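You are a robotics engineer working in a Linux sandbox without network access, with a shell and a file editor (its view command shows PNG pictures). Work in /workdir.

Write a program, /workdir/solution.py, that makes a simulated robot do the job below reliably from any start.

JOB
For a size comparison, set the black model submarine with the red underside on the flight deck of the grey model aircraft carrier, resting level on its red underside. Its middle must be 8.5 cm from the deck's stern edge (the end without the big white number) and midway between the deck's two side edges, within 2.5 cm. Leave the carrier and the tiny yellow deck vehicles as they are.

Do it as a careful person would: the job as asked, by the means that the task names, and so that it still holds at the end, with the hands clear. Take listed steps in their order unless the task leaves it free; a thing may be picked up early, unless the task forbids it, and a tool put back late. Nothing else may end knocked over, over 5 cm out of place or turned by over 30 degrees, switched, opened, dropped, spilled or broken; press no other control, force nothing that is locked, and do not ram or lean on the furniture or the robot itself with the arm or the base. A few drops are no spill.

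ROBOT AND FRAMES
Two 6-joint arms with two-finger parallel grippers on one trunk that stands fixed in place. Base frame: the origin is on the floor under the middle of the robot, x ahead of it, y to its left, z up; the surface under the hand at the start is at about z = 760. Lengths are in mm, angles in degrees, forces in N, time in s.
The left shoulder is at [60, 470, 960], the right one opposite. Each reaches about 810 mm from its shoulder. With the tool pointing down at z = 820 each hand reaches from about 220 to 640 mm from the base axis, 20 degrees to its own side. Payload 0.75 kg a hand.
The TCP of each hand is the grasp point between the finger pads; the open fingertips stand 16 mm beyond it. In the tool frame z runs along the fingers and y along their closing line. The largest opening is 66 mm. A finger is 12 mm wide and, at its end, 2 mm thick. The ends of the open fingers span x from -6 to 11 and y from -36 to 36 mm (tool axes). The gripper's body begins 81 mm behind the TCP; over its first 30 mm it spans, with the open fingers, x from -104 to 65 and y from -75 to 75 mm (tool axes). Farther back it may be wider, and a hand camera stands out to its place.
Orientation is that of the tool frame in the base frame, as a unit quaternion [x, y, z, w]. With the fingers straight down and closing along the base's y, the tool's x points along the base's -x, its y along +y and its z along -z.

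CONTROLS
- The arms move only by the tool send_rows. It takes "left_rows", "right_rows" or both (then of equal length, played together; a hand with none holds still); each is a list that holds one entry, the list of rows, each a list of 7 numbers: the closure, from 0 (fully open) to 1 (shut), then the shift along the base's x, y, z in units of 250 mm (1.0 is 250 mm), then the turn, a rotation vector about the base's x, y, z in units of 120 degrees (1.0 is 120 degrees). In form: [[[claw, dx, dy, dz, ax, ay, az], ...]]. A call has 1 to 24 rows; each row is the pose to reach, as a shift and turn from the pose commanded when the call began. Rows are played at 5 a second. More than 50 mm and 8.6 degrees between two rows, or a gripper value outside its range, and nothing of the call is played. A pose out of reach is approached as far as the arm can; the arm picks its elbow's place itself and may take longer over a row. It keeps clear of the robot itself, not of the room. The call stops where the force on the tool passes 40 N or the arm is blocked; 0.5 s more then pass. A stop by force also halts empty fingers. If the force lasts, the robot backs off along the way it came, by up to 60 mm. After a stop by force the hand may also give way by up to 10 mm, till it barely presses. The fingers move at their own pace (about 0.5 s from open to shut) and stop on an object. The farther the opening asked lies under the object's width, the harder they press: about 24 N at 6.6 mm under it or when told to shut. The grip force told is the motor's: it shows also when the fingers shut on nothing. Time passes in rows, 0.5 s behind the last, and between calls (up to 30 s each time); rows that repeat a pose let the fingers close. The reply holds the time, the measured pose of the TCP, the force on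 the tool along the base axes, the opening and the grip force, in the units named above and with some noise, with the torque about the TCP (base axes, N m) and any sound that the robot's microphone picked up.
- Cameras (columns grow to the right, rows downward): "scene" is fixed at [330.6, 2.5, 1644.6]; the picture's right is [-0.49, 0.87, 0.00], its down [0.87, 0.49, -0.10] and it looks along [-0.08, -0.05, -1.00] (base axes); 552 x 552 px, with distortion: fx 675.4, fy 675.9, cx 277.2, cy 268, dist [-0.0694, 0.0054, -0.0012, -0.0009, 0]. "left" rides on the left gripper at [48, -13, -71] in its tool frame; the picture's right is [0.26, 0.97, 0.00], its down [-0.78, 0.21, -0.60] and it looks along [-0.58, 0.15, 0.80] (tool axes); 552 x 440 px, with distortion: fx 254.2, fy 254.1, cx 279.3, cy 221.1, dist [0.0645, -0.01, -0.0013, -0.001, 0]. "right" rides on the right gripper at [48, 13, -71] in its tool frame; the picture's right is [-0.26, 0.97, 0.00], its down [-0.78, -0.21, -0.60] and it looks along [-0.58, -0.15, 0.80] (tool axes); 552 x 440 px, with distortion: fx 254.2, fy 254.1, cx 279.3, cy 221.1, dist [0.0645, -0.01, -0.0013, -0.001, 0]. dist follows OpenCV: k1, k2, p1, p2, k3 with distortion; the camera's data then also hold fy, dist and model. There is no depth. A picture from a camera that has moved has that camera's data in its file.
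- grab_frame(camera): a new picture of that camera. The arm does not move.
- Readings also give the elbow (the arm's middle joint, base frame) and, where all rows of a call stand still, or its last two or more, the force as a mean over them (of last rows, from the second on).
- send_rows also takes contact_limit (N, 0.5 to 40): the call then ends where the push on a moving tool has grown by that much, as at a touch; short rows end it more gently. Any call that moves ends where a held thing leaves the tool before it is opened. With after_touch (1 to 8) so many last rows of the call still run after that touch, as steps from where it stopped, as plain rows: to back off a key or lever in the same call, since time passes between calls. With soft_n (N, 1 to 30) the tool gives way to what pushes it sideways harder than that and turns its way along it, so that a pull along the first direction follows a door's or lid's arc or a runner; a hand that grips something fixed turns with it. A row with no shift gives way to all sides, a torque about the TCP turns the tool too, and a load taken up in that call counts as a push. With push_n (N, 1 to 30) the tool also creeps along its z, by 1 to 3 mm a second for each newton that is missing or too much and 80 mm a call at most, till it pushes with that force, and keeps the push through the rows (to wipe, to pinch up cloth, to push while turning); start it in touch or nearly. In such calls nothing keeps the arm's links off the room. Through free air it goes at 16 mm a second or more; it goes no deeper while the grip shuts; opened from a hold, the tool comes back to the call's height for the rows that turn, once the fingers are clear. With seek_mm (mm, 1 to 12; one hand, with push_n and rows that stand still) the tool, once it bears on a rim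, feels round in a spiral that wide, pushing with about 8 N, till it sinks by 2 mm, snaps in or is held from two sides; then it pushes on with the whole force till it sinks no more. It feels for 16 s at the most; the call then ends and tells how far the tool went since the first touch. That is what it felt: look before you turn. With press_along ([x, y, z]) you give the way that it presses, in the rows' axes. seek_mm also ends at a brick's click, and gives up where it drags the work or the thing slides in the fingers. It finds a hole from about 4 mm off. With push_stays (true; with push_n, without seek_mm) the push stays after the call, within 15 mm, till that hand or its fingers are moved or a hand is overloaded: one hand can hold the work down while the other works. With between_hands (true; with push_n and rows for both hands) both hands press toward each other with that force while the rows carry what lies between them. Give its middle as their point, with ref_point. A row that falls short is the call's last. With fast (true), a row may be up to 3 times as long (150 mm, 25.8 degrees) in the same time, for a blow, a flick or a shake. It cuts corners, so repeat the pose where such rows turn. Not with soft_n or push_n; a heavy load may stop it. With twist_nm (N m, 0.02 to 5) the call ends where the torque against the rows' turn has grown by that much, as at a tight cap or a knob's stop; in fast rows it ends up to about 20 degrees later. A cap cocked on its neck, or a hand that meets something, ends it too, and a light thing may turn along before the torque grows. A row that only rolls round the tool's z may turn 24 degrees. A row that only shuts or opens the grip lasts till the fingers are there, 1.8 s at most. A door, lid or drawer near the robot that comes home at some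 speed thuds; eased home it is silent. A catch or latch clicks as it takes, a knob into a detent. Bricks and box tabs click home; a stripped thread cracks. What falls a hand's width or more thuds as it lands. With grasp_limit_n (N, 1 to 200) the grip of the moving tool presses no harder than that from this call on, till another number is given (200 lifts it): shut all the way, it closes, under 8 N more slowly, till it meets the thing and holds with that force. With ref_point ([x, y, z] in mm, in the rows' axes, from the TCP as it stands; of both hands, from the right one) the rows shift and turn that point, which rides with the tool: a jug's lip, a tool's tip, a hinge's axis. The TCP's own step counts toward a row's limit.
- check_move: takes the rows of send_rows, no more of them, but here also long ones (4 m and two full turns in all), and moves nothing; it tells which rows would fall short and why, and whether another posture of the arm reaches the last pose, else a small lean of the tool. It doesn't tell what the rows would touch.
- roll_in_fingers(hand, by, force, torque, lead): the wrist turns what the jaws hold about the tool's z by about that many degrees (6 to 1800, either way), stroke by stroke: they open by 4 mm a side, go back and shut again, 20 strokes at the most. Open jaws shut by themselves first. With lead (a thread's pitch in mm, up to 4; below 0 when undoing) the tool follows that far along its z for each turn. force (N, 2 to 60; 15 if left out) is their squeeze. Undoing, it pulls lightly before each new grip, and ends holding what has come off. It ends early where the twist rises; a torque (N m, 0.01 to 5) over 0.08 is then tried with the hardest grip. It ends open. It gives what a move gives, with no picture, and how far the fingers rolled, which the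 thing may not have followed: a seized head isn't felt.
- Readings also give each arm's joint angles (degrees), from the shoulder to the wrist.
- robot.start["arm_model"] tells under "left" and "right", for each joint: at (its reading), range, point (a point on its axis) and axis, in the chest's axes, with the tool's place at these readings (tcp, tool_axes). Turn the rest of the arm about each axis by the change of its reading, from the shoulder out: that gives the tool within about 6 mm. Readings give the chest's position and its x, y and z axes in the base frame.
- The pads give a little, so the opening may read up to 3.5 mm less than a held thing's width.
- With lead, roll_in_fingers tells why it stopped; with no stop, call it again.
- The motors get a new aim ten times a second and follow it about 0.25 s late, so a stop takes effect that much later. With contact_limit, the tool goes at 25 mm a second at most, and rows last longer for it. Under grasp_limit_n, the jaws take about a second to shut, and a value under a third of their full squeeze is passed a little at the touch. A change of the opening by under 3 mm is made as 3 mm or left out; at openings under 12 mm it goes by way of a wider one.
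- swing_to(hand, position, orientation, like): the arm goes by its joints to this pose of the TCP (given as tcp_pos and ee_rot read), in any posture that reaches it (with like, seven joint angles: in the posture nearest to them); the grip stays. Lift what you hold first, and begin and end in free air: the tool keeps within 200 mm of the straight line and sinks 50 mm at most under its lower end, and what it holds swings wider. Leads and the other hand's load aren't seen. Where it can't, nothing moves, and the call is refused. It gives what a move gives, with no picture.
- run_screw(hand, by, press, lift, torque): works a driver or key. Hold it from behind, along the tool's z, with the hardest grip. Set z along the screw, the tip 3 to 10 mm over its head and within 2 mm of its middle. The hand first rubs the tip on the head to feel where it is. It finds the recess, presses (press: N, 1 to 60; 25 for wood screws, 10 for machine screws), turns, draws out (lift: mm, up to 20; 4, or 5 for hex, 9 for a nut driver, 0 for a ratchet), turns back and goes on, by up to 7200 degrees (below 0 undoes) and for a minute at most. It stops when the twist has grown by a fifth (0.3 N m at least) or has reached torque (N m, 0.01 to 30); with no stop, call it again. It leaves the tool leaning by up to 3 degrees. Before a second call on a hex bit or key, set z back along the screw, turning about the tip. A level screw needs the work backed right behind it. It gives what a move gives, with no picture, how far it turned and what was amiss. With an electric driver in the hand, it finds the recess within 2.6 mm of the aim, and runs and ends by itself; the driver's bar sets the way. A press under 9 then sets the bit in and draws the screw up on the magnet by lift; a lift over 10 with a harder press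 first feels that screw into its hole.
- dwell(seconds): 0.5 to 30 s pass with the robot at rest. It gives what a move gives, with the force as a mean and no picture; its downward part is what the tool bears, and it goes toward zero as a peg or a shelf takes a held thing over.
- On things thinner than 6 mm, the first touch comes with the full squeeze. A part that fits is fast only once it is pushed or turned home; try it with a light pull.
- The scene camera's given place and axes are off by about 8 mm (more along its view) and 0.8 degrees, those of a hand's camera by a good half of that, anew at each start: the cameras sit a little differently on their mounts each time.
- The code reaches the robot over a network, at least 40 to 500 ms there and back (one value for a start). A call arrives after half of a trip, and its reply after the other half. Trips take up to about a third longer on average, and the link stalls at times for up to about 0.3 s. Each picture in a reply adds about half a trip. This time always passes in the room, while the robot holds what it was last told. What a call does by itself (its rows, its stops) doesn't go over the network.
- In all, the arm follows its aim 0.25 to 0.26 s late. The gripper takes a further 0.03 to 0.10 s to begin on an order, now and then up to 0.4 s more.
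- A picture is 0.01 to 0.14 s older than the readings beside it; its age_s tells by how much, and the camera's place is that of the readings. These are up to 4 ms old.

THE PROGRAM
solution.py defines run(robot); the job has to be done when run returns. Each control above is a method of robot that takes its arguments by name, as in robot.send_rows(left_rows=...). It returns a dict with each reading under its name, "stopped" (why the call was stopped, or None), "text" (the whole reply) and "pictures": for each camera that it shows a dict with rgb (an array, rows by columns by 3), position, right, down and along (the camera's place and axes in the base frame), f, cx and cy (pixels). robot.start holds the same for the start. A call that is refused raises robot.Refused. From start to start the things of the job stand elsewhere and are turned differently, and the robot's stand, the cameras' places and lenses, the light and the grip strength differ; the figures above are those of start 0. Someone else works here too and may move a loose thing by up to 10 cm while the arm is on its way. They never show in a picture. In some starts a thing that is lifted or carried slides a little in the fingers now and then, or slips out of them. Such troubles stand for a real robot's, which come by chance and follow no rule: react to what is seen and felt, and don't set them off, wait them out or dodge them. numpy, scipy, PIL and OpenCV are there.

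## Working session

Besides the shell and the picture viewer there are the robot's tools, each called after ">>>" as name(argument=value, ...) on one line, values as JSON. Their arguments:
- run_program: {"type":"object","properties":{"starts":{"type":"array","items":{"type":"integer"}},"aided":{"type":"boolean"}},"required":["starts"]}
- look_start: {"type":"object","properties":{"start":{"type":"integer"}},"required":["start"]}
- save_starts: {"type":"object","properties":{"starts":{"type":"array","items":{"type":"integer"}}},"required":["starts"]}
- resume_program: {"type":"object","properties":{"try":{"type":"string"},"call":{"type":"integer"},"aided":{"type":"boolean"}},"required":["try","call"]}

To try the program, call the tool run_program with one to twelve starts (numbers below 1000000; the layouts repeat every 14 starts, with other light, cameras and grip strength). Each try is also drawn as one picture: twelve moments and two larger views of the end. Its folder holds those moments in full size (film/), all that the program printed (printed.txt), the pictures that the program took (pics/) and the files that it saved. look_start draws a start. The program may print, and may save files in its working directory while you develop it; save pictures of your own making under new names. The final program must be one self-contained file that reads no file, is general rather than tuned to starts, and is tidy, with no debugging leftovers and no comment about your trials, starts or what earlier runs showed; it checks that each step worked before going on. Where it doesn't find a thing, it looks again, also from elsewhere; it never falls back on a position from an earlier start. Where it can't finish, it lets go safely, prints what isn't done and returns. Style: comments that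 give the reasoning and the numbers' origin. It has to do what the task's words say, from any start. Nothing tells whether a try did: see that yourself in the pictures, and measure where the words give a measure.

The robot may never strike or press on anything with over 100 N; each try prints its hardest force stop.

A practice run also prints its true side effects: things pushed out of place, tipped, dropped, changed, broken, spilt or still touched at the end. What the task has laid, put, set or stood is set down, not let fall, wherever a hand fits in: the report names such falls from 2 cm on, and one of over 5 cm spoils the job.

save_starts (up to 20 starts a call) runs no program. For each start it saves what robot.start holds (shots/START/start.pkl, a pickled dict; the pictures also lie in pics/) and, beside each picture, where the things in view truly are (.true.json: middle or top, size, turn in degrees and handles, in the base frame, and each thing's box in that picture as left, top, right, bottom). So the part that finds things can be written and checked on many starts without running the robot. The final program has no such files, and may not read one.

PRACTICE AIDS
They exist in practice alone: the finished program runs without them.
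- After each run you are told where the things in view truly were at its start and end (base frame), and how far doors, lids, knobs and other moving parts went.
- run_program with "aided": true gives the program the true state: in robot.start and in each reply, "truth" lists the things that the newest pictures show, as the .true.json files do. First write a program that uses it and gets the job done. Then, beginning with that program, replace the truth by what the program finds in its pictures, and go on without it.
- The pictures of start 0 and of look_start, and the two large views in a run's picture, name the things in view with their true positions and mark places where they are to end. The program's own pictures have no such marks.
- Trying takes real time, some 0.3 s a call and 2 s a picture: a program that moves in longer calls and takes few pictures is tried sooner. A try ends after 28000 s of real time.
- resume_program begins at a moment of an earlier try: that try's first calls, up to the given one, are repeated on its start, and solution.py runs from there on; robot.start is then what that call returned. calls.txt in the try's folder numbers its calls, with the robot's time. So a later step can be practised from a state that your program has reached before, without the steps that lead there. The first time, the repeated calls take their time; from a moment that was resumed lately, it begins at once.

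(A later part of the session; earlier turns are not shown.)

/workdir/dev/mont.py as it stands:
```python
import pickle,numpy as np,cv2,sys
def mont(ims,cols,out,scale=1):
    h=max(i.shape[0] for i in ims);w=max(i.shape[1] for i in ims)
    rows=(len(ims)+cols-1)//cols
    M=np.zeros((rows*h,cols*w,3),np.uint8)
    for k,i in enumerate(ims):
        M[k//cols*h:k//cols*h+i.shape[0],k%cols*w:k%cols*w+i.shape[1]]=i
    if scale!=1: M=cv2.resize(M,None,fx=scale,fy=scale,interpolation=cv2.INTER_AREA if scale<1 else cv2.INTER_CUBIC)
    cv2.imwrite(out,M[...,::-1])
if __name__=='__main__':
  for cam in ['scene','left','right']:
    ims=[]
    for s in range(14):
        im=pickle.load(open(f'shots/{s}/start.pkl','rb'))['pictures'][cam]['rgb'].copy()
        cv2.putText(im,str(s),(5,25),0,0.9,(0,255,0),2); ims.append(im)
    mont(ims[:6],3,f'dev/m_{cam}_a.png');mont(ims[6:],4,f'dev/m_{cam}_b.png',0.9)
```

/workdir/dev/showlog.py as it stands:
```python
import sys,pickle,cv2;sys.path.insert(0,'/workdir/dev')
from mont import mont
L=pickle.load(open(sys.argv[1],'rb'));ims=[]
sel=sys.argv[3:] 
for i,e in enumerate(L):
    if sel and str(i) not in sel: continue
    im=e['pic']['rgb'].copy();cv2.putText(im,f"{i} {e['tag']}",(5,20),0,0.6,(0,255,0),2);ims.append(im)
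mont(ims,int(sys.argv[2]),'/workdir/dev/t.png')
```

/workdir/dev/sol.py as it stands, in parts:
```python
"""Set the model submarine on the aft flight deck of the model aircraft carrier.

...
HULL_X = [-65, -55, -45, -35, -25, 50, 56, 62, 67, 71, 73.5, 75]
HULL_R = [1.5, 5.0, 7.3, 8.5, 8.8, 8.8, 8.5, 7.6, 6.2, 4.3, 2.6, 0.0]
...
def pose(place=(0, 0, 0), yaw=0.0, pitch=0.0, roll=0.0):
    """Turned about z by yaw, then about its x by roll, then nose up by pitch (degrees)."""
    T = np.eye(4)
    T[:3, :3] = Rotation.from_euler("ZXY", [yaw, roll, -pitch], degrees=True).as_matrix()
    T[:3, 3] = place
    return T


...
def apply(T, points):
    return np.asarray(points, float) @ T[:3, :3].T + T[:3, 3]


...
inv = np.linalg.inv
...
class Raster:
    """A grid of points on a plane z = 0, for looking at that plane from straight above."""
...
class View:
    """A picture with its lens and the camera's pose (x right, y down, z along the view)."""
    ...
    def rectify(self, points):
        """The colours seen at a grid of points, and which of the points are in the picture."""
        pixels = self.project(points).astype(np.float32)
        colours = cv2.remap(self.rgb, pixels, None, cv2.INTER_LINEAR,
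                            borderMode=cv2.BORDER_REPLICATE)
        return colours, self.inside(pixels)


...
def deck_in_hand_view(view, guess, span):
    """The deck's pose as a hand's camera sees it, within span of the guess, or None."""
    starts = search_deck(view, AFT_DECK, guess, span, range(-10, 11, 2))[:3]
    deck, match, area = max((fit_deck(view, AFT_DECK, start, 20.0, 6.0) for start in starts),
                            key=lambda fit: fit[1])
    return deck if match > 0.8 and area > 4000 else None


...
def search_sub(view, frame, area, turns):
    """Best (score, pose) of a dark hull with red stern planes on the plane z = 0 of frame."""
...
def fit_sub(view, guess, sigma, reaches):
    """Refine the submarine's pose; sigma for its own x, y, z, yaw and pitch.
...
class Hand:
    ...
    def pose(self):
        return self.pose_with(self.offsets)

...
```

```bash
cd /workdir; tail -n +17 runs/007_start3/notes.txt | cut -c1-190; python3 dev/showlog.py runs/007_start3/log.pkl 4 $(seq 6 17)
```

```text
 50.3 spot 0.71077645 0.9625 [348.9  53.3 771.6] -89.51178750010392 moved [-2.2 -0.4  2.9 -0.0 -0.0 -1.7] in tool [-95.3   1.7 178.6]
 54.1    go left [349.0  58.0 889.0] miss [ 1.8 -2.9  1.9 -0.3 -0.4  0.2] None [-5.8  4.9  1.3] [ 47.4  21.6 100.0  32.0  39.9 116.5]
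 54.1 PIC 3 left [([346.0, 49.0, 777.0], 90.0, 0)]
 54.1 spot 0.7374454 0.9625 [349.8  52.5 771.6] -89.55362789317722 moved [ 0.9 -0.8 -0.1  0.9  0.0 -0.0] in tool [-49.6  -3.4 104.3]
 57.0    go left [350.0  57.0 834.0] miss [-0.2  0.6 -2.3  0.3  0.1  0.2] None [ 2.4 -2.6  5.6] [ 47.5  27.6 101.6  38.4  33.0 108.6]
 57.0 PIC 4 left [([359.0, -16.0, 777.0], 91.0, 14)]
 57.0 spot 0.5324004 0.8928571428571429 [365.9 -12.0 767.8] -88.2791727982004 moved [ 16.1 -64.5  -3.8  -0.4  -0.0   1.3] in tool [ 25.1 -15.6  93.7]
 60.3    go left [366.0  -7.0 885.0] miss [-3.0  1.4  0.5 -0.2  0.2 -0.0] None [-11.2  15.5  -0.1] [ 51.5  32.7  81.5  25.6  43.7 128.2]
 60.3 left turn 0 pitch 30 roll 0 along -5 open 34 depth 7.8
 61.9    opening 34 34.0 0.1 None
 64.2    go left [366.0  -7.0 974.0] miss [-0.9  2.5  1.0 -0.0  0.0 -0.1] None [ 0.5  0.6 -9.2] [ 51.6  27.2  73.1  21.2  56.5 135.4]
 64.2 PIC 5 left [([359.0, -16.0, 777.0], 91.0, 14)]
 64.2 spot 0.74062073 0.925 [364.6 -11.6 771.7] -88.4369204615288 moved [-1.3  0.4  3.9 -0.3 -0.0 -0.2] in tool [-98.8   2.2 175.4]
 68.1    go left [364.0  -7.0 889.0] miss [ 4.3 -1.4  0.0  0.2 -0.1  0.1] None [ 3.6 -3.3  6.2] [ 51.8  30.9  83.8  26.5  43.2 127.5]
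 68.1 PIC 6 left [([359.0, -16.0, 777.0], 91.0, 14)]
 68.1 spot 0.7568931 0.9 [365.1 -12.0 770.7] -88.34130976332864 moved [ 0.6 -0.5 -1.0 -0.2 -0.0  0.1] in tool [-53.3  -5.0 105.6]
 71.5    go left [365.0  -7.0 833.0] miss [ 2.6 -0.9 -1.0 -0.2  0.1  0.2] None [ 2.2 -2.9  6.0] [ 51.8  36.4  85.6  29.9  36.8 122.6]
 71.5 PIC 7 left [([359.0, -16.0, 777.0], 91.0, 14)]
 71.5 spot 0.7744831 0.85 [365.6 -11.4 770.7] -88.31224558549727 moved [ 0.5  0.7  0.0 -1.0 -0.0  0.0] in tool [-26.7  -3.0  57.3]
 74.1    go left [365.0  -6.0 806.0] miss [ 0.2 -0.9  1.5  0.1 -0.1  0.1] None [ 3.4 -4.8  4.8] [ 51.4  39.8  85.9  33.2  33.8 118.7]
 74.1 PIC 8 left [([359.0, -16.0, 777.0], 91.0, 14)]
 74.1 spot 0.77770483 0.875 [365.6 -11.8 769.2] -88.31736684906284 moved [-0.1 -0.5 -1.5 -1.5 -0.0 -0.0] in tool [-12.0  -0.1  33.5]
 77.6 down stopped in row 7 (left hand): the force on the tool changed by as much as was asked; the commanded pose now lies on the row's line, as far along as the tool got [ 0.0 -0.8 -0.2 -0
 77.6 PIC 9 left [([359.0, -16.0, 777.0], 91.0, 14)]
 77.6 spot 0.74571055 0.7323943661971831 [365.6 -10.3 770.7] -88.16201075354543 moved [ 0.0  1.5  1.4 -0.7 -0.0  0.2] in tool [ 0.8 -0.1  7.2]
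 77.6 bottom [ 0.0  0.7  1.2 -0.0 -0.1  0.2]
 81.2    opening 14 17.4 10.4 None
 82.6    opening 0 17.2 22.4 None
 82.6 PIC 10 left [([359.0, -16.0, 777.0], 91.0, 15)]
 82.6 held 0.7681159420289855 17.2 [-0.3 -1.6 -2.0 -1.9 -0.1 -0.2] [365.5 -10.7 768.4] -88.4314689558609
 84.5    go left [365.0  -5.0 808.0] miss [ 1.1 -1.6  5.7 -0.7 -0.4  0.1] None [  7.5 -10.4  -8.7] [ 51.4  40.0  85.8  32.3  34.3 119.7]
 85.7    go left [365.0  -5.0 808.0] miss [ 0.0  0.7  0.7  0.3 -0.2 -0.2] None [  9.8 -13.1  -6.8] [ 51.4  39.5  85.9  33.1  33.8 119.4]
 85.7 PIC 11 left [([360.0, -16.0, 808.0], 92.0, 15)]
 85.7 held 0.782608695652174 17.2 [-0.2 -0.2  0.6  0.2  0.0  0.1] [365.8 -11.1 799.9] -87.75943028129213
 88.5    go left [365.0  -5.0 893.0] miss [-3.4  3.1 -2.4  0.0  0.3  0.0] None [ 0.8 -1.1 -7.7] [ 51.4  31.8  80.9  25.2  45.0 128.8]
 88.5 PIC 12 left [([363.0, -19.0, 896.0], 91.0, 16)]
 88.5 held 0.7536231884057971 17.2 [-0.0 -0.0 -0.1  0.2  0.0 -0.1] [369.0 -13.7 887.5] -88.17129490419592
 90.9    go left [365.0  47.0 893.0] miss [ 2.0  0.4 -2.5  0.3  0.1 -0.0] None [ 12.7 -14.6  -2.6] [ 47.1  24.2  94.1  30.8  42.3 118.1]
 90.9 PIC 13 left [([358.0, 36.0, 896.0], 90.0, 16)]
 90.9 held 0.8405797101449275 17.2 [ 0.2 -3.7  0.8  2.7  0.0 -0.2] [363.5  37.5 888.4] -89.90892637293129
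 90.9 deck from side False
 95.3    go left [515.0  49.0 903.0] miss [-0.7 -0.4  3.9  0.3 -0.1  0.1] None [-23.0  16.9  -2.0] [ 35.3  47.1  52.3  27.6  64.4 117.1]
 95.3 PIC 14 left [([510.0, 38.0, 899.0], 90.0, 15)]
 95.3 held 0.7681159420289855 17.2 [ 0.2  1.1  0.8  0.5  0.0 -0.1] [516.1  41.4 892.7] -90.0858012178112
 95.3 deck from 45 False
 97.7    go left [518.0  46.0 878.0] miss [ 0.2 -1.1  1.1 -0.2 -0.0 -0.0] None [ 5.3 -3.8  5.8] [ 35.5  49.1  52.8  27.6  62.3 116.3]
 97.7 PIC 15 left [([512.0, 36.0, 877.0], 90.0, 15)]
 97.7 held 0.7536231884057971 17.2 [ 0.1 -0.9  0.4  1.1  0.0 -0.2] [518.3  38.6 871.1] -90.21351356440753
 97.7 deck from 20 [-0.0  0.2 -0.5 -1.1 -0.1  0.2]
100.7 set None [ 0.8  0.8 -4.0  0.1  0.1  0.2] [-7.8  5.9  5.7]
100.7 PIC 16 left [([512.0, 35.0, 859.0], 90.0, 15)]
100.7 held 0.7536231884057971 17.2 [ 0.1  3.3  0.7 -2.7 -0.0  0.1] [518.0  40.6 853.7] -90.05375812147007
104.2    opening 34 34.9 0.2 None
104.2 PIC 17 left [([516.0, 35.0, 859.0], 92.0, 19)]
104.2 spot 0.13398804 0.3835616438356164 [514.7  41.6 851.8] -92.0560023296402 moved [-3.4  0.0  1.6 -0.2  0.0 -2.5] in tool [0.4 3.7 8.1]
104.2 PIC 18 scene [([516.0, 35.0, 859.0], 92.0, 19)]
```

View /workdir/dev/t.png

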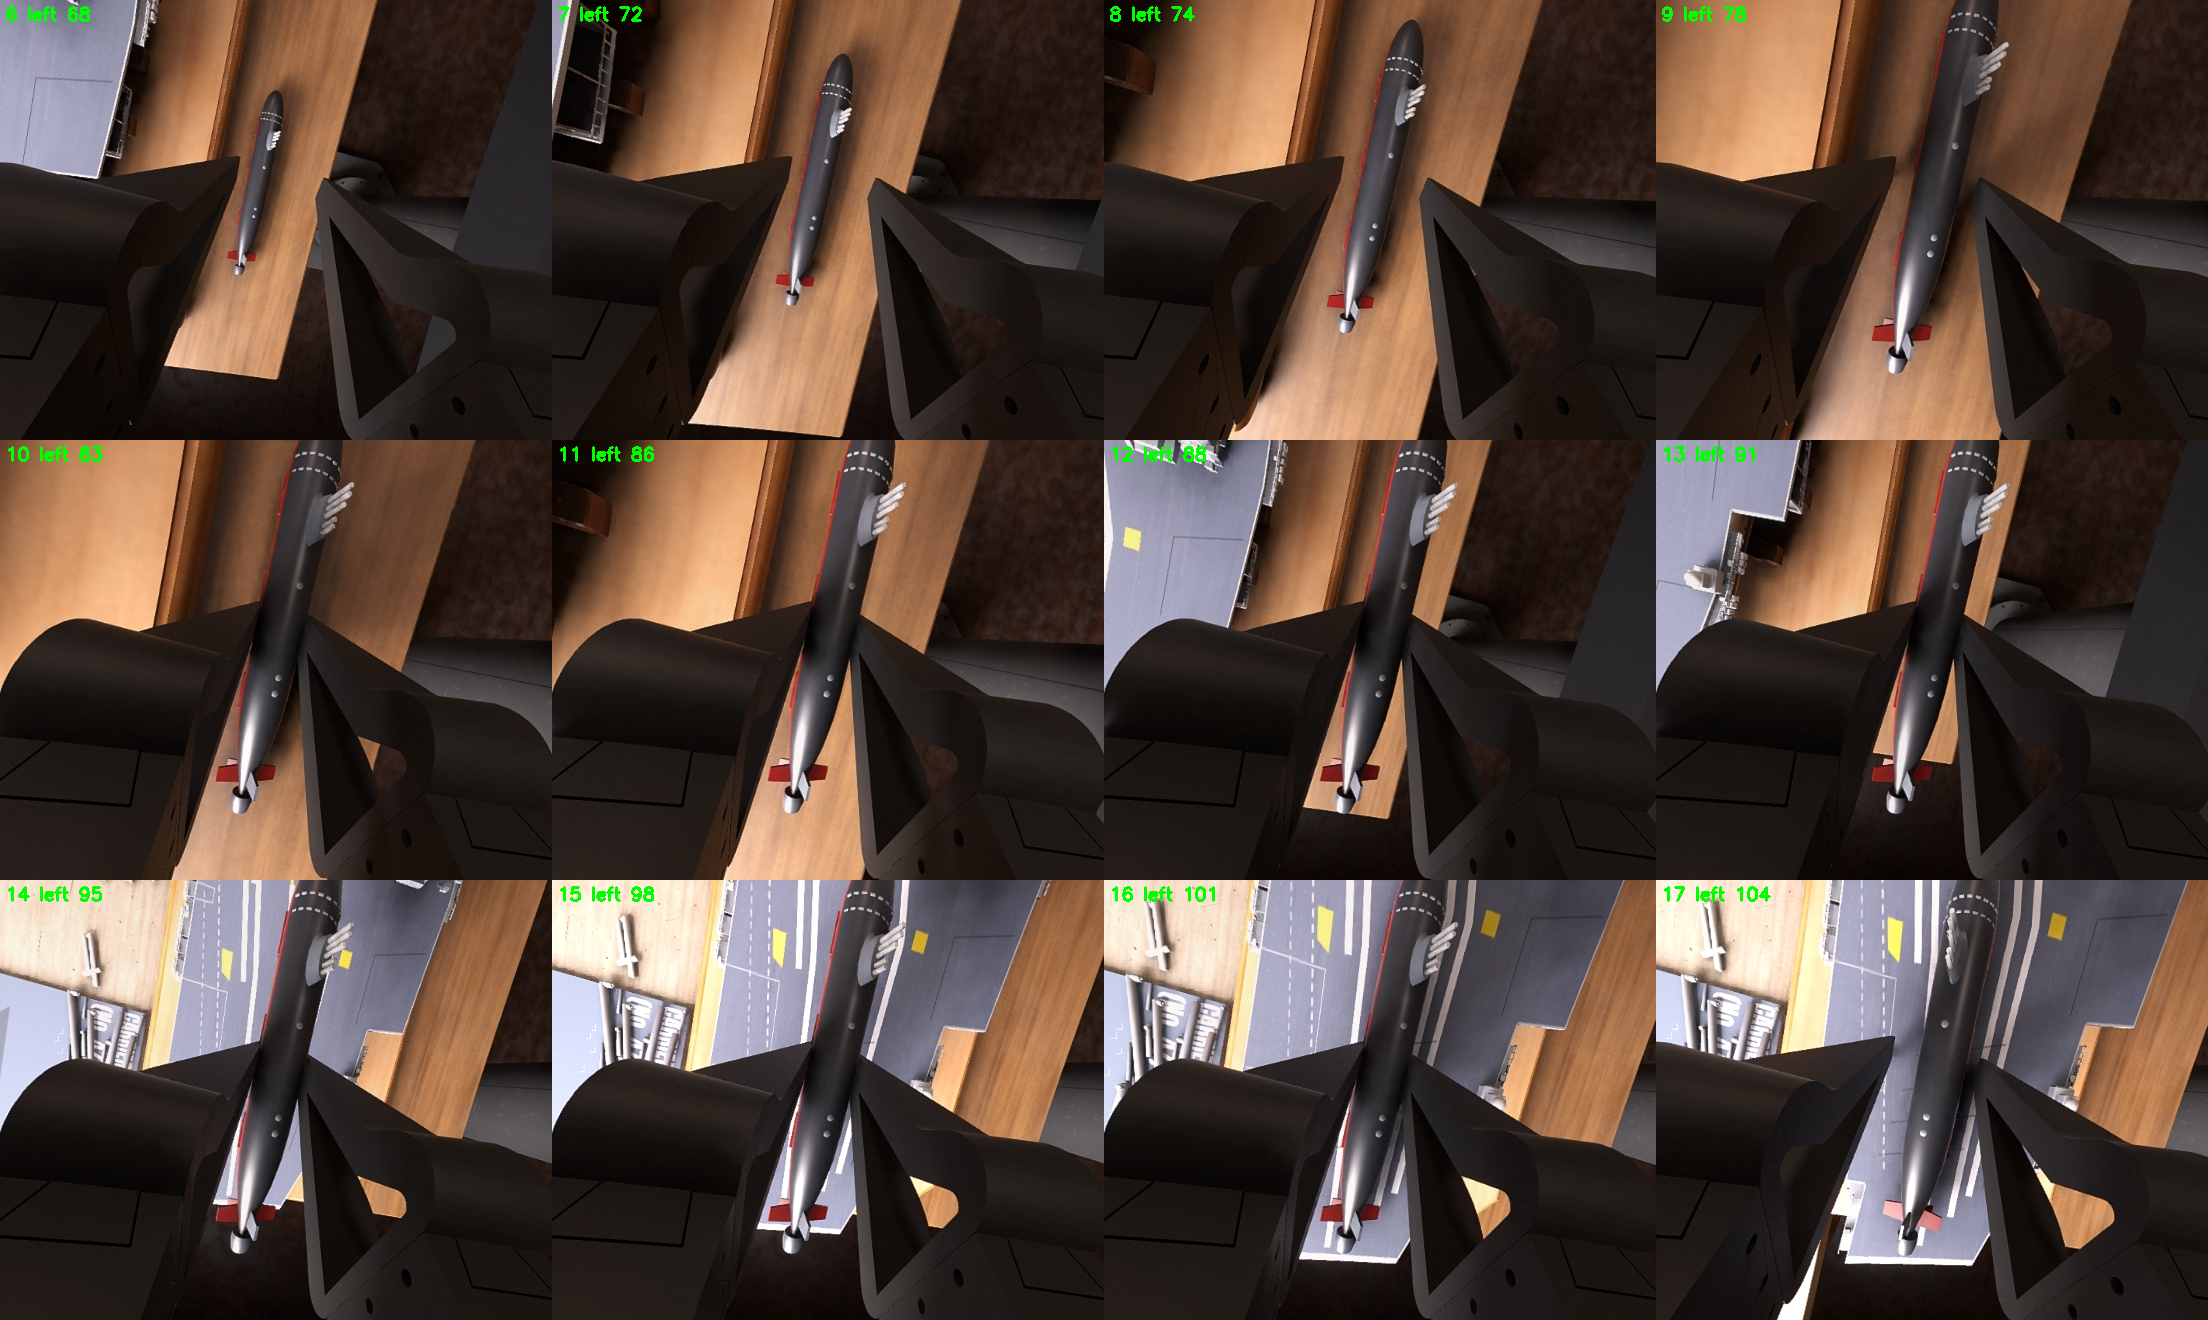

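```bash
cd /workdir; grep -v '  go ' runs/007_start2/notes.txt | cut -c1-170; grep -v '  go ' runs/007_start8/notes.txt | cut -c1-170;  python3 - <<'E'
import sys,pickle,cv2;sys.path.insert(0,'/workdir/dev')
from mont import mont
ims=[]
for f,idx in (('runs/007_start2',[7,13,14,15]),('runs/007_start8',[1,2,3,4])):
    L=pickle.load(open(f+'/log.pkl','rb'))
    for i in idx:
        if i<len(L): im=L[i]['pic']['rgb'][:440].copy();cv2.putText(im,f"{f[-6:]} {i}",(5,20),0,0.6,(0,255,0),2);ims.append(im)
mont(ims,4,'/workdir/dev/t.png')
E
```

```text
 14.1 PIC 0 scene [([391.0, -162.0, 777.0], 90.0, 0)]
 14.1 scene deck [557.1 -13.5 842.0] -89.38359633175085 sub 0.55305636 [ 382.0 -166.0  768.8] -87.99999999999999
 14.1 left turn 0 pitch 40 roll 10 along -20 open 40 depth 4.0
 31.8    opening 40 40.0 0.1 None
 45.8 PIC 1 left [([391.0, -162.0, 777.0], 90.0, 0)]
 45.8 camera shift [-0.7 -2.0 -3.5]
 45.8 offsets [ 0.3 -0.2  0.0 -1.0 -0.7 -0.1] deck before [ 4.9 -0.2 -2.4 -0.3  1.6 -0.0] after [ 8.6 -1.1  0.0  0.0  0.3 -0.1]
 45.8 left turn 0 pitch 40 roll 15 along -20 open 34 depth 3.0
 50.4    opening 34 34.1 0.0 None
 59.0 PIC 2 left [([391.0, -162.0, 777.0], 90.0, 0)]
 59.0 spot 0.7102642 0.9375 [ 392.1 -164.5  772.0] -89.4416893596929 moved [ 1.9  2.2  3.2 -0.4 -0.0 -1.3] in tool [-127.1   -4.3  173.7]
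 63.8 PIC 3 left [([391.0, -162.0, 777.0], 90.0, 0)]
 63.8 spot 0.7208755 0.9 [ 391.4 -164.7  772.1] -89.64983612388085 moved [-0.7 -0.2  0.1  0.1  0.0 -0.2] in tool [-60.2   0.3 112.5]
 67.7 PIC 4 left [([391.0, -162.0, 777.0], 90.0, 0)]
 67.7 spot 0.7133057 0.9125 [ 390.7 -165.1  772.6] -89.66262072025935 moved [-0.7 -0.4  0.5  0.5  0.0 -0.0] in tool [-27.1   1.7  64.5]
 71.3 PIC 5 left [([391.0, -162.0, 777.0], 90.0, 0)]
 71.3 spot 0.7399951 0.9375 [ 391.0 -165.5  772.7] -89.77662103343923 moved [ 0.3 -0.4  0.2  0.2  0.0 -0.1] in tool [-9.5 -1.9 43.8]
 75.5 down None [ 0.2 -0.7  0.7 -0.2 -0.0 -0.0] [-11.6  17.9   6.6]
 75.5 PIC 6 left [([391.0, -162.0, 777.0], 90.0, 0)]
 75.5 spot 0.68227065 0.9264705882352942 [ 390.3 -164.9  772.5] -89.91616233674814 moved [-0.8  0.6 -0.2 -0.4 -0.0 -0.1] in tool [10.1 -0.4 21.6]
 75.5 bottom [-0.1 -0.8  0.5 -0.2 -0.0 -0.2]
 81.0    opening 14 17.2 18.9 None
 82.4    opening 0 16.9 32.9 None
 82.4 PIC 7 left [([393.0, -162.0, 777.0], 90.0, 4)]
 82.4 held 0.927536231884058 16.9 [ 1.6  2.3 -1.3 -3.1 -0.0  0.1] [ 391.7 -163.8  771.3] -89.75375046055302
 85.6 PIC 8 left [([381.0, -163.0, 802.0], 90.0, 4)]
 85.6 held 0.9117647058823529 16.9 [-0.2 -0.2  0.9 -0.6 -0.0 -0.1] [ 380.0 -164.9  797.0] -90.05400232987948
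 89.2 PIC 9 left [([361.0, -163.0, 885.0], 90.0, 4)]
 89.2 held 0.9264705882352942 16.9 [ 0.2  0.9 -1.2 -1.2  0.0 -0.1] [ 360.8 -163.5  879.1] -90.39673918701963
 95.9 PIC 10 left [([360.0, -14.0, 888.0], 90.0, 4)]
 95.9 held 0.8970588235294118 16.9 [-0.0  0.1  0.1 -0.4 -0.0 -0.1] [359.2 -14.8 881.0] -89.92653610155614
 95.9 deck from side False
101.9 PIC 11 left [([555.0, -17.0, 900.0], 91.0, 4)]
101.9 held 0.9117647058823529 16.9 [-0.1 -1.0  0.7  2.1  0.0  0.1] [554.3 -18.2 892.5] -89.26417565282038
101.9 deck from 45 [-1.0 -1.1  0.7  0.2 -0.6 -0.2]
105.0 PIC 12 left [([559.0, -13.0, 880.0], 90.0, 4)]
105.0 held 0.9130434782608695 16.9 [ 0.2  0.7 -1.2 -0.9 -0.0 -0.2] [559.6 -13.8 870.9] -90.36854620839259
105.0 deck from 20 [ 0.7 -0.3 -1.1 -0.3 -0.4 -0.1]
108.8 set None [-0.2  0.5 -2.6  0.3  0.2  0.0] [ 1.0 -0.2  5.1]
108.8 PIC 13 left [([563.0, -14.0, 860.0], 90.0, 3)]
108.8 held 0.8208955223880597 16.9 [-0.3  1.1  1.6 -3.8 -0.0 -1.0] [562.9 -13.5 853.4] -91.23877636524867
113.1    opening 34 33.9 0.1 None
113.1 PIC 14 left [([563.0, -14.0, 859.0], 90.0, 3)]
113.1 spot 0.3977876 0.8529411764705882 [562.5 -17.0 855.5] -90.6768500570405 moved [-2.9 -1.0  5.1 -1.7  0.0 -0.9] in tool [10.5  1.4 20.9]
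121.6 PIC 15 left [([562.0, -13.0, 859.0], 91.0, 5)]
121.6 spot 0.30096975 0.7375 [559.0 -15.5 863.2] -89.00207003815436 moved [-6.4  0.5 12.8  0.2  0.0  0.8] in tool [-29.6   2.9  69.0]
121.6 result [-0.5 -6.4 21.6]
136.8 PIC 16 scene [([562.0, -13.0, 859.0], 91.0, 5)]
 10.3 PIC 0 scene [([304.0, 178.0, 777.0], 135.0, 0)]
 10.3 scene deck [348.3 389.1 842.0] -44.37117765468496 sub 0.7827271 [318.0 176.0 768.8] -44.00000000000002
 10.3 left turn 180 pitch 10 roll 0 along -5 open 40 depth 7.8
 27.0    opening 40 40.2 0.1 None
 30.8 PIC 1 left [([304.0, 178.0, 777.0], 135.0, 0)]
 30.8 camera shift [ 2.0 -0.3  2.4]
 30.8 offsets [-0.5  0.2 -0.5  0.5  3.2  1.9] deck before [-2.6 -5.5 -3.6 -0.8 -3.1 -2.9] after [-16.0   0.0  -0.3  -0.0  -0.6  -0.1]
 30.8 left turn 180 pitch 10 roll 0 along -5 open 40 depth 7.8
 36.7    opening 40 40.2 0.1 None
 40.7 PIC 2 left [([304.0, 178.0, 777.0], 135.0, 0)]
 40.7 spot 0.7818671 0.925 [300.2 173.9 770.3] -44.273844496594215 moved [-1.2 -2.2  1.8  0.5  0.6 -0.1] in tool [-40.7  -6.0 199.6]
 44.8 PIC 3 left [([304.0, 178.0, 777.0], 135.0, 0)]
 44.8 spot 0.7866471 0.8875 [299.5 174.3 768.4] -44.4211396081505 moved [-0.7  0.3 -1.9 -0.1 -0.1 -0.1] in tool [-28.8  -2.1 119.0]
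 48.0 PIC 4 left [([267.0, 246.0, 777.0], 134.0, 15)]
 48.0 spot 0.22006685 0.6125 [325.7 230.6 756.3] -44.96699107684164 moved [ 26.1  56.3 -12.1   0.1   0.1  -0.5] in tool [ 1.3 58.4 76.3]
 48.0 PIC 5 scene [([267.0, 246.0, 777.0], 134.0, 15)]
```

View /workdir/dev/t.png

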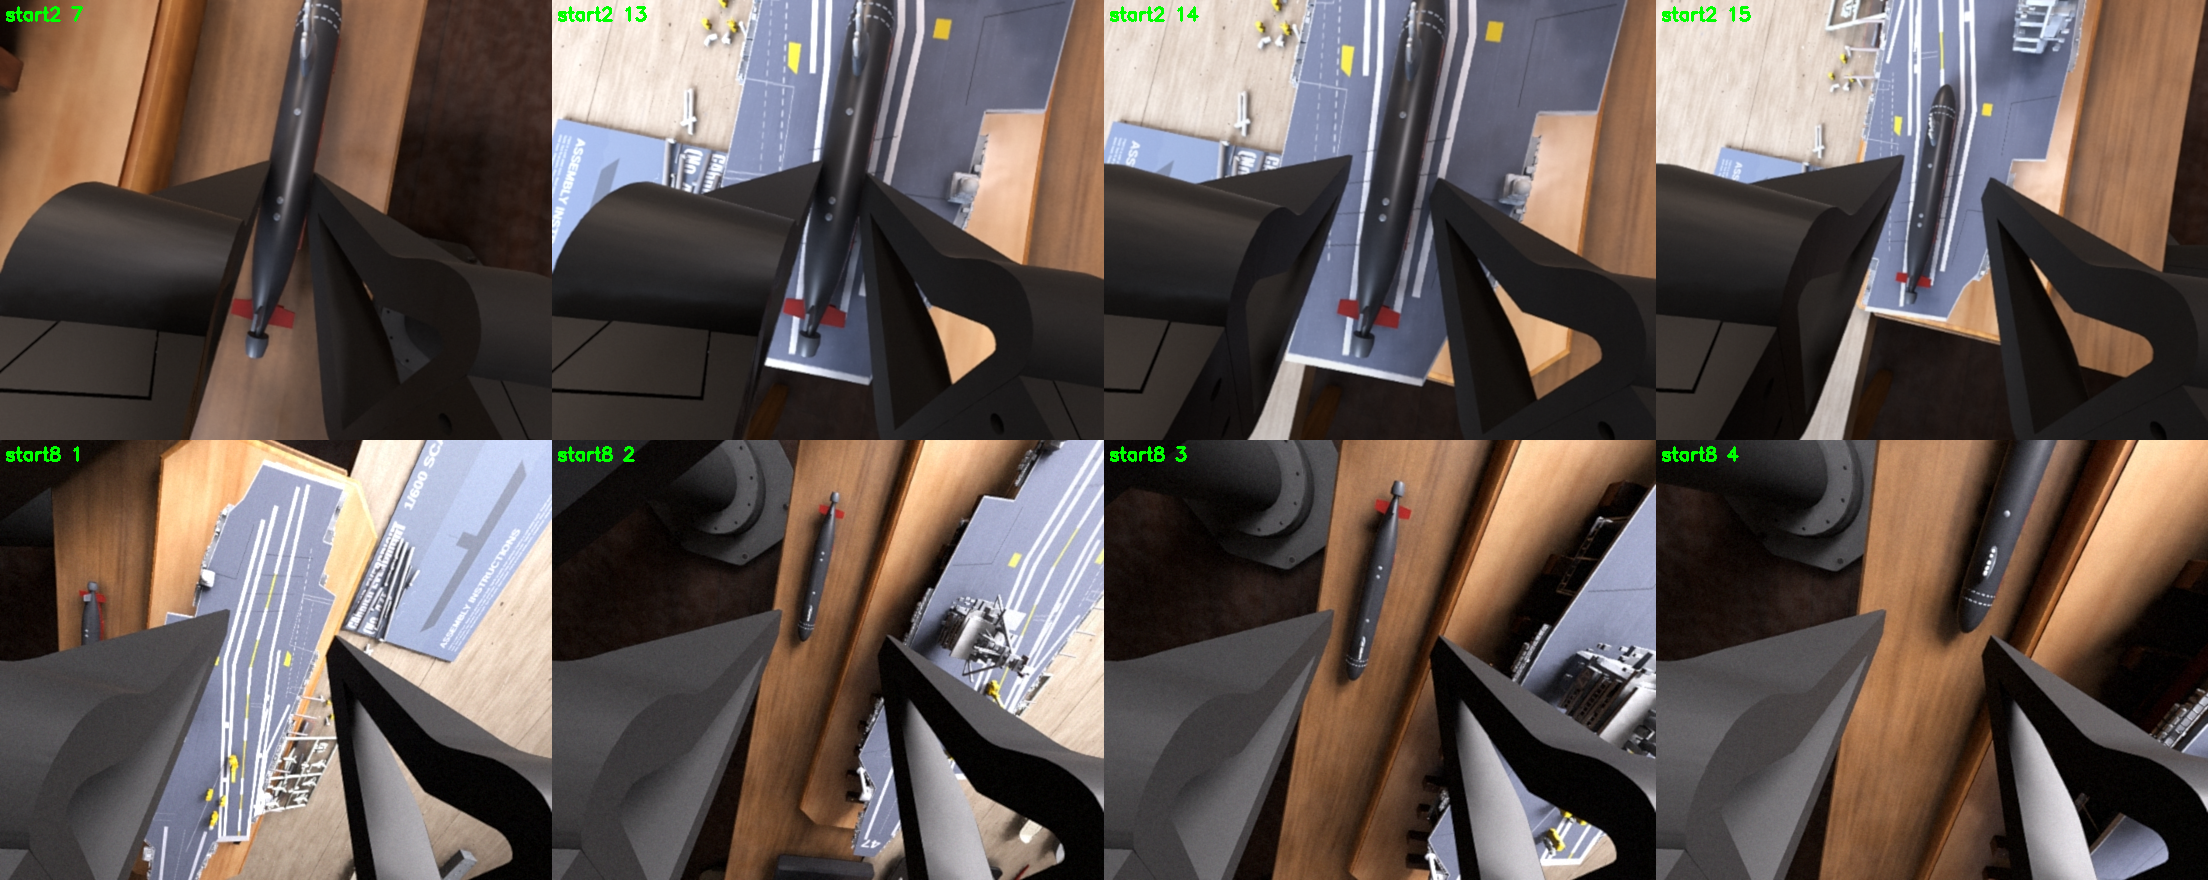

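```bash
cd /workdir; cat > dev/u1.py <<'E'
import sys,pickle,cv2;sys.path.insert(0,'/workdir/dev')
from sol import *
from mont import mont
def tsub(e):
    t=e['truth']; t=t['things'] if isinstance(t,dict) else t
    o=[o for o in t if o['name']=='model submarine']
    return o[0] if o else None
def fitted(e):
    o=tsub(e);v=View(e['pic']);g=pose(np.array(o['centre'])-(0,0,8.2),o['yaw']+180)
    sc,r=search_sub(v,g,Raster(-110,110,-100,100,1.0),range(-8,9,2))
    s,q=fit_sub(v,r,(5,5,8,3,1.5),(10,8,5,3,2,2));return v,s,q,sc,o
def unwrap(v,s,st=0.125):
    x,a=np.meshgrid(np.arange(-76,76,st),np.radians(np.arange(-90,90,1.)))
    r=np.interp(x,HULL_X,HULL_R);return v.rectify(apply(s,np.stack([x,-r*np.sin(a),r*np.cos(a)],-1)))[0]
if __name__=='__main__':
    rows=[]
    for f,idx in (('006_start3',[3,5,6]),('007_start3',[8,10,17]),('007_start2',[5,7,14,15])):
        L=pickle.load(open(f'/workdir/runs/{f}/log.pkl','rb'))
        for i in idx:
            v,s,q,sc,o=fitted(L[i]);u=np.clip(unwrap(v,s)*1.4,0,255).astype(np.uint8).copy()
            e=apply(inv(s),v.eye)
            cv2.putText(u,f"{f} {i} tilt {o['tilt']} q{q:.2f} eye {e.round()}",(5,15),0,0.5,(0,255,0),1)
            for x in range(-70,71,10): cv2.line(u,(int((x+76)*8),86),(int((x+76)*8),94),(0,255,255),1)
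            rows.append(u)
    cv2.imwrite('/workdir/dev/t.png',np.vstack(rows)[...,::-1])
E
python3 dev/u1.py
```

```text
(no output)
```

View /workdir/dev/t.png

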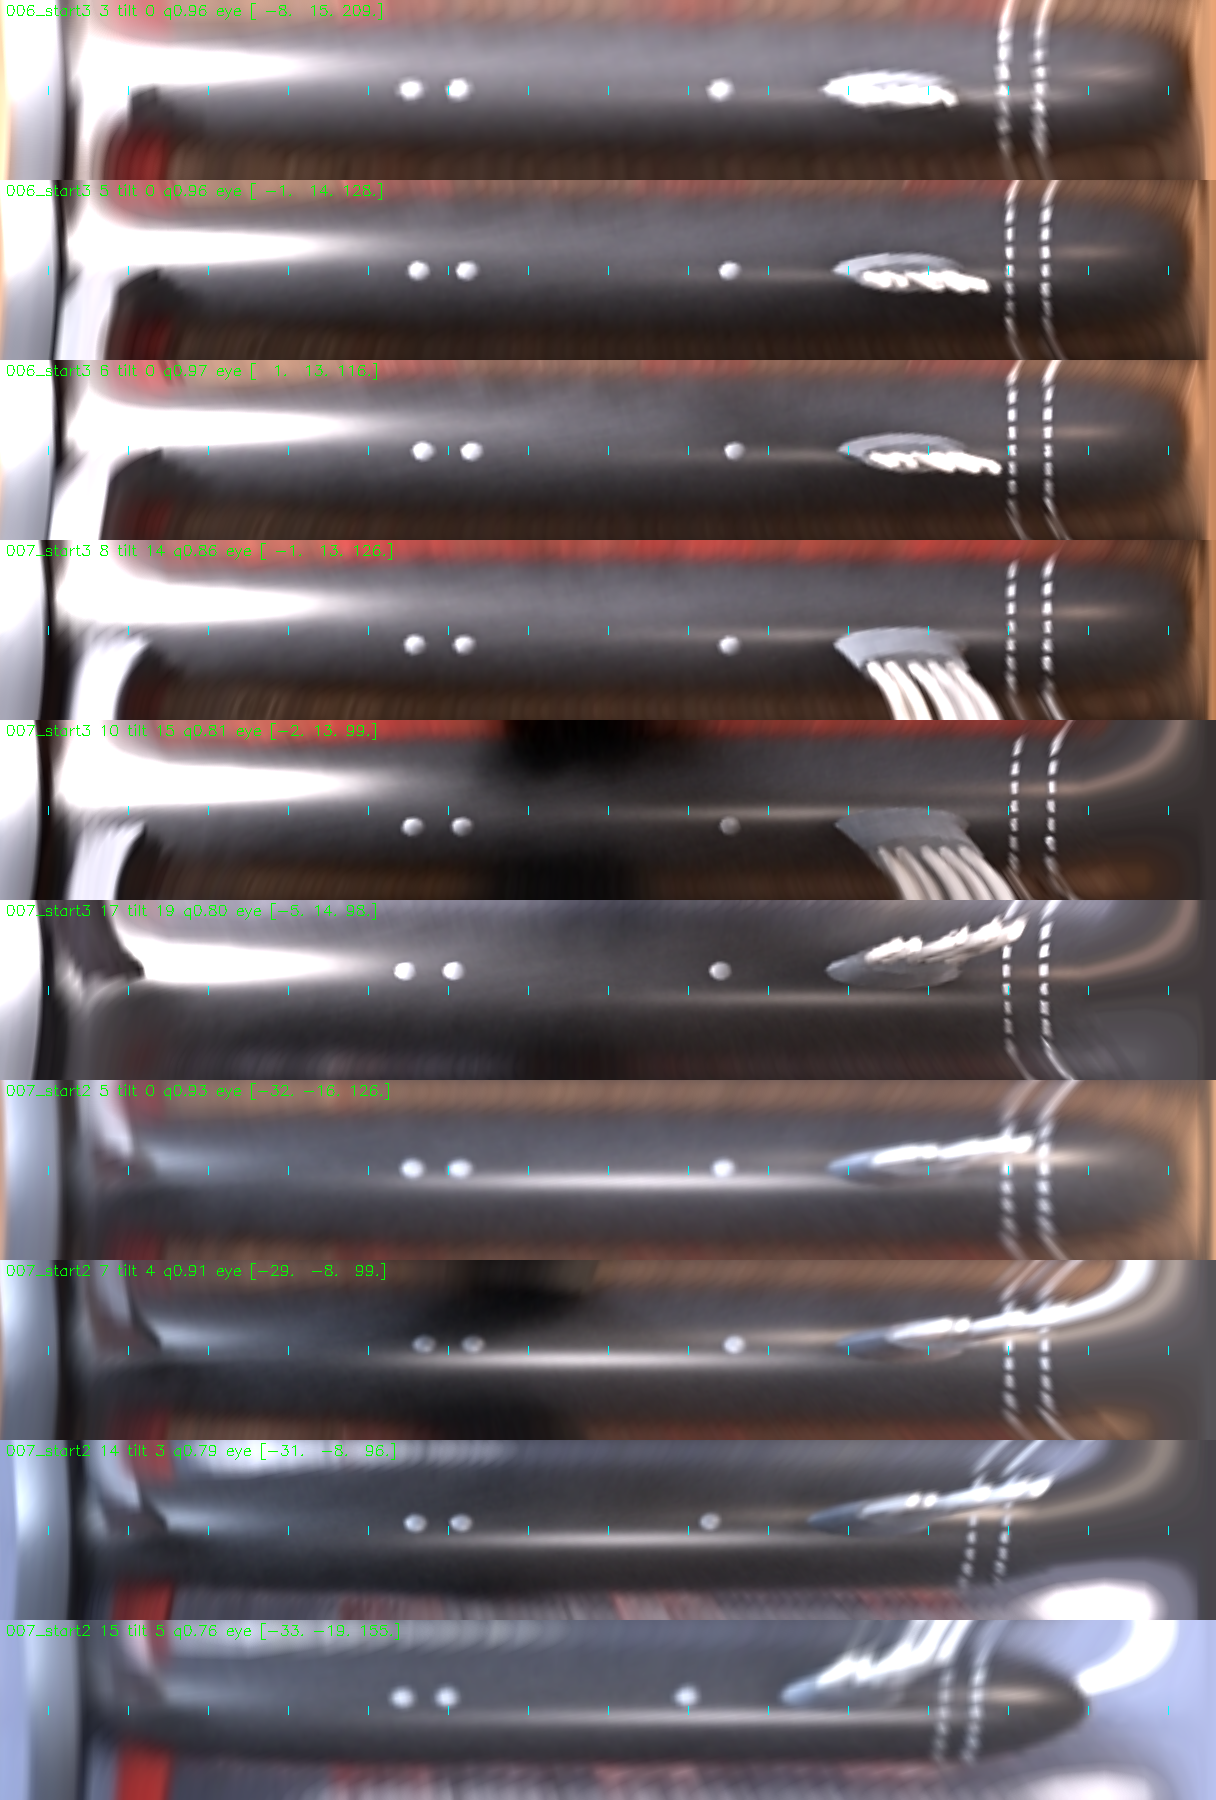

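```bash
cd /workdir; cat > dev/u2.py <<'E'
from u1 import *
rows=[]
def side(v,s,roll,st=0.1):
    x,z=np.meshgrid(np.arange(-80,80,st),np.arange(30,-12,-st))
    u=np.clip(v.rectify(apply(s@pose(roll=roll),np.stack([x,0*x,z],-1)))[0]*1.3,0,255).astype(np.uint8).copy()
    for X in range(-70,80,10): cv2.line(u,(int((X+80)/st),0),(int((X+80)/st),10),(0,255,255),1);cv2.putText(u,str(X),(int((X+80)/st),22),0,0.4,(0,255,255))
    for Z in range(-10,30,5): cv2.line(u,(1020,int((30-Z)/st)),(1030,int((30-Z)/st)),(0,255,255),1);cv2.putText(u,str(Z),(995,int((30-Z)/st)),0,0.4,(0,255,255))
    return u
def top(v,s,st=0.1):
    x,y=np.meshgrid(np.arange(-80,80,st),np.arange(16,-16,-st))
    return np.clip(v.rectify(apply(s,np.stack([x,y,0*x],-1)))[0]*1.3,0,255).astype(np.uint8).copy()
L=pickle.load(open('/workdir/runs/007_start3/log.pkl','rb'))
v,s,q,sc,o=fitted(L[8]);rows.append(side(v,s,14));rows.append(top(v,s))
L=pickle.load(open('/workdir/runs/007_start2/log.pkl','rb'))
for i in (14,15):
    e=L[i];v=View(e['pic']);d=deck_in_hand_view(v,pose((562,-15,842),-90),30);rows.append(top(v,d@pose((0,0,8.8))))
cv2.imwrite('/workdir/dev/t.png',np.vstack(rows)[...,::-1])
E
cd dev; python3 u2.py
```

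```text
(no output)
```

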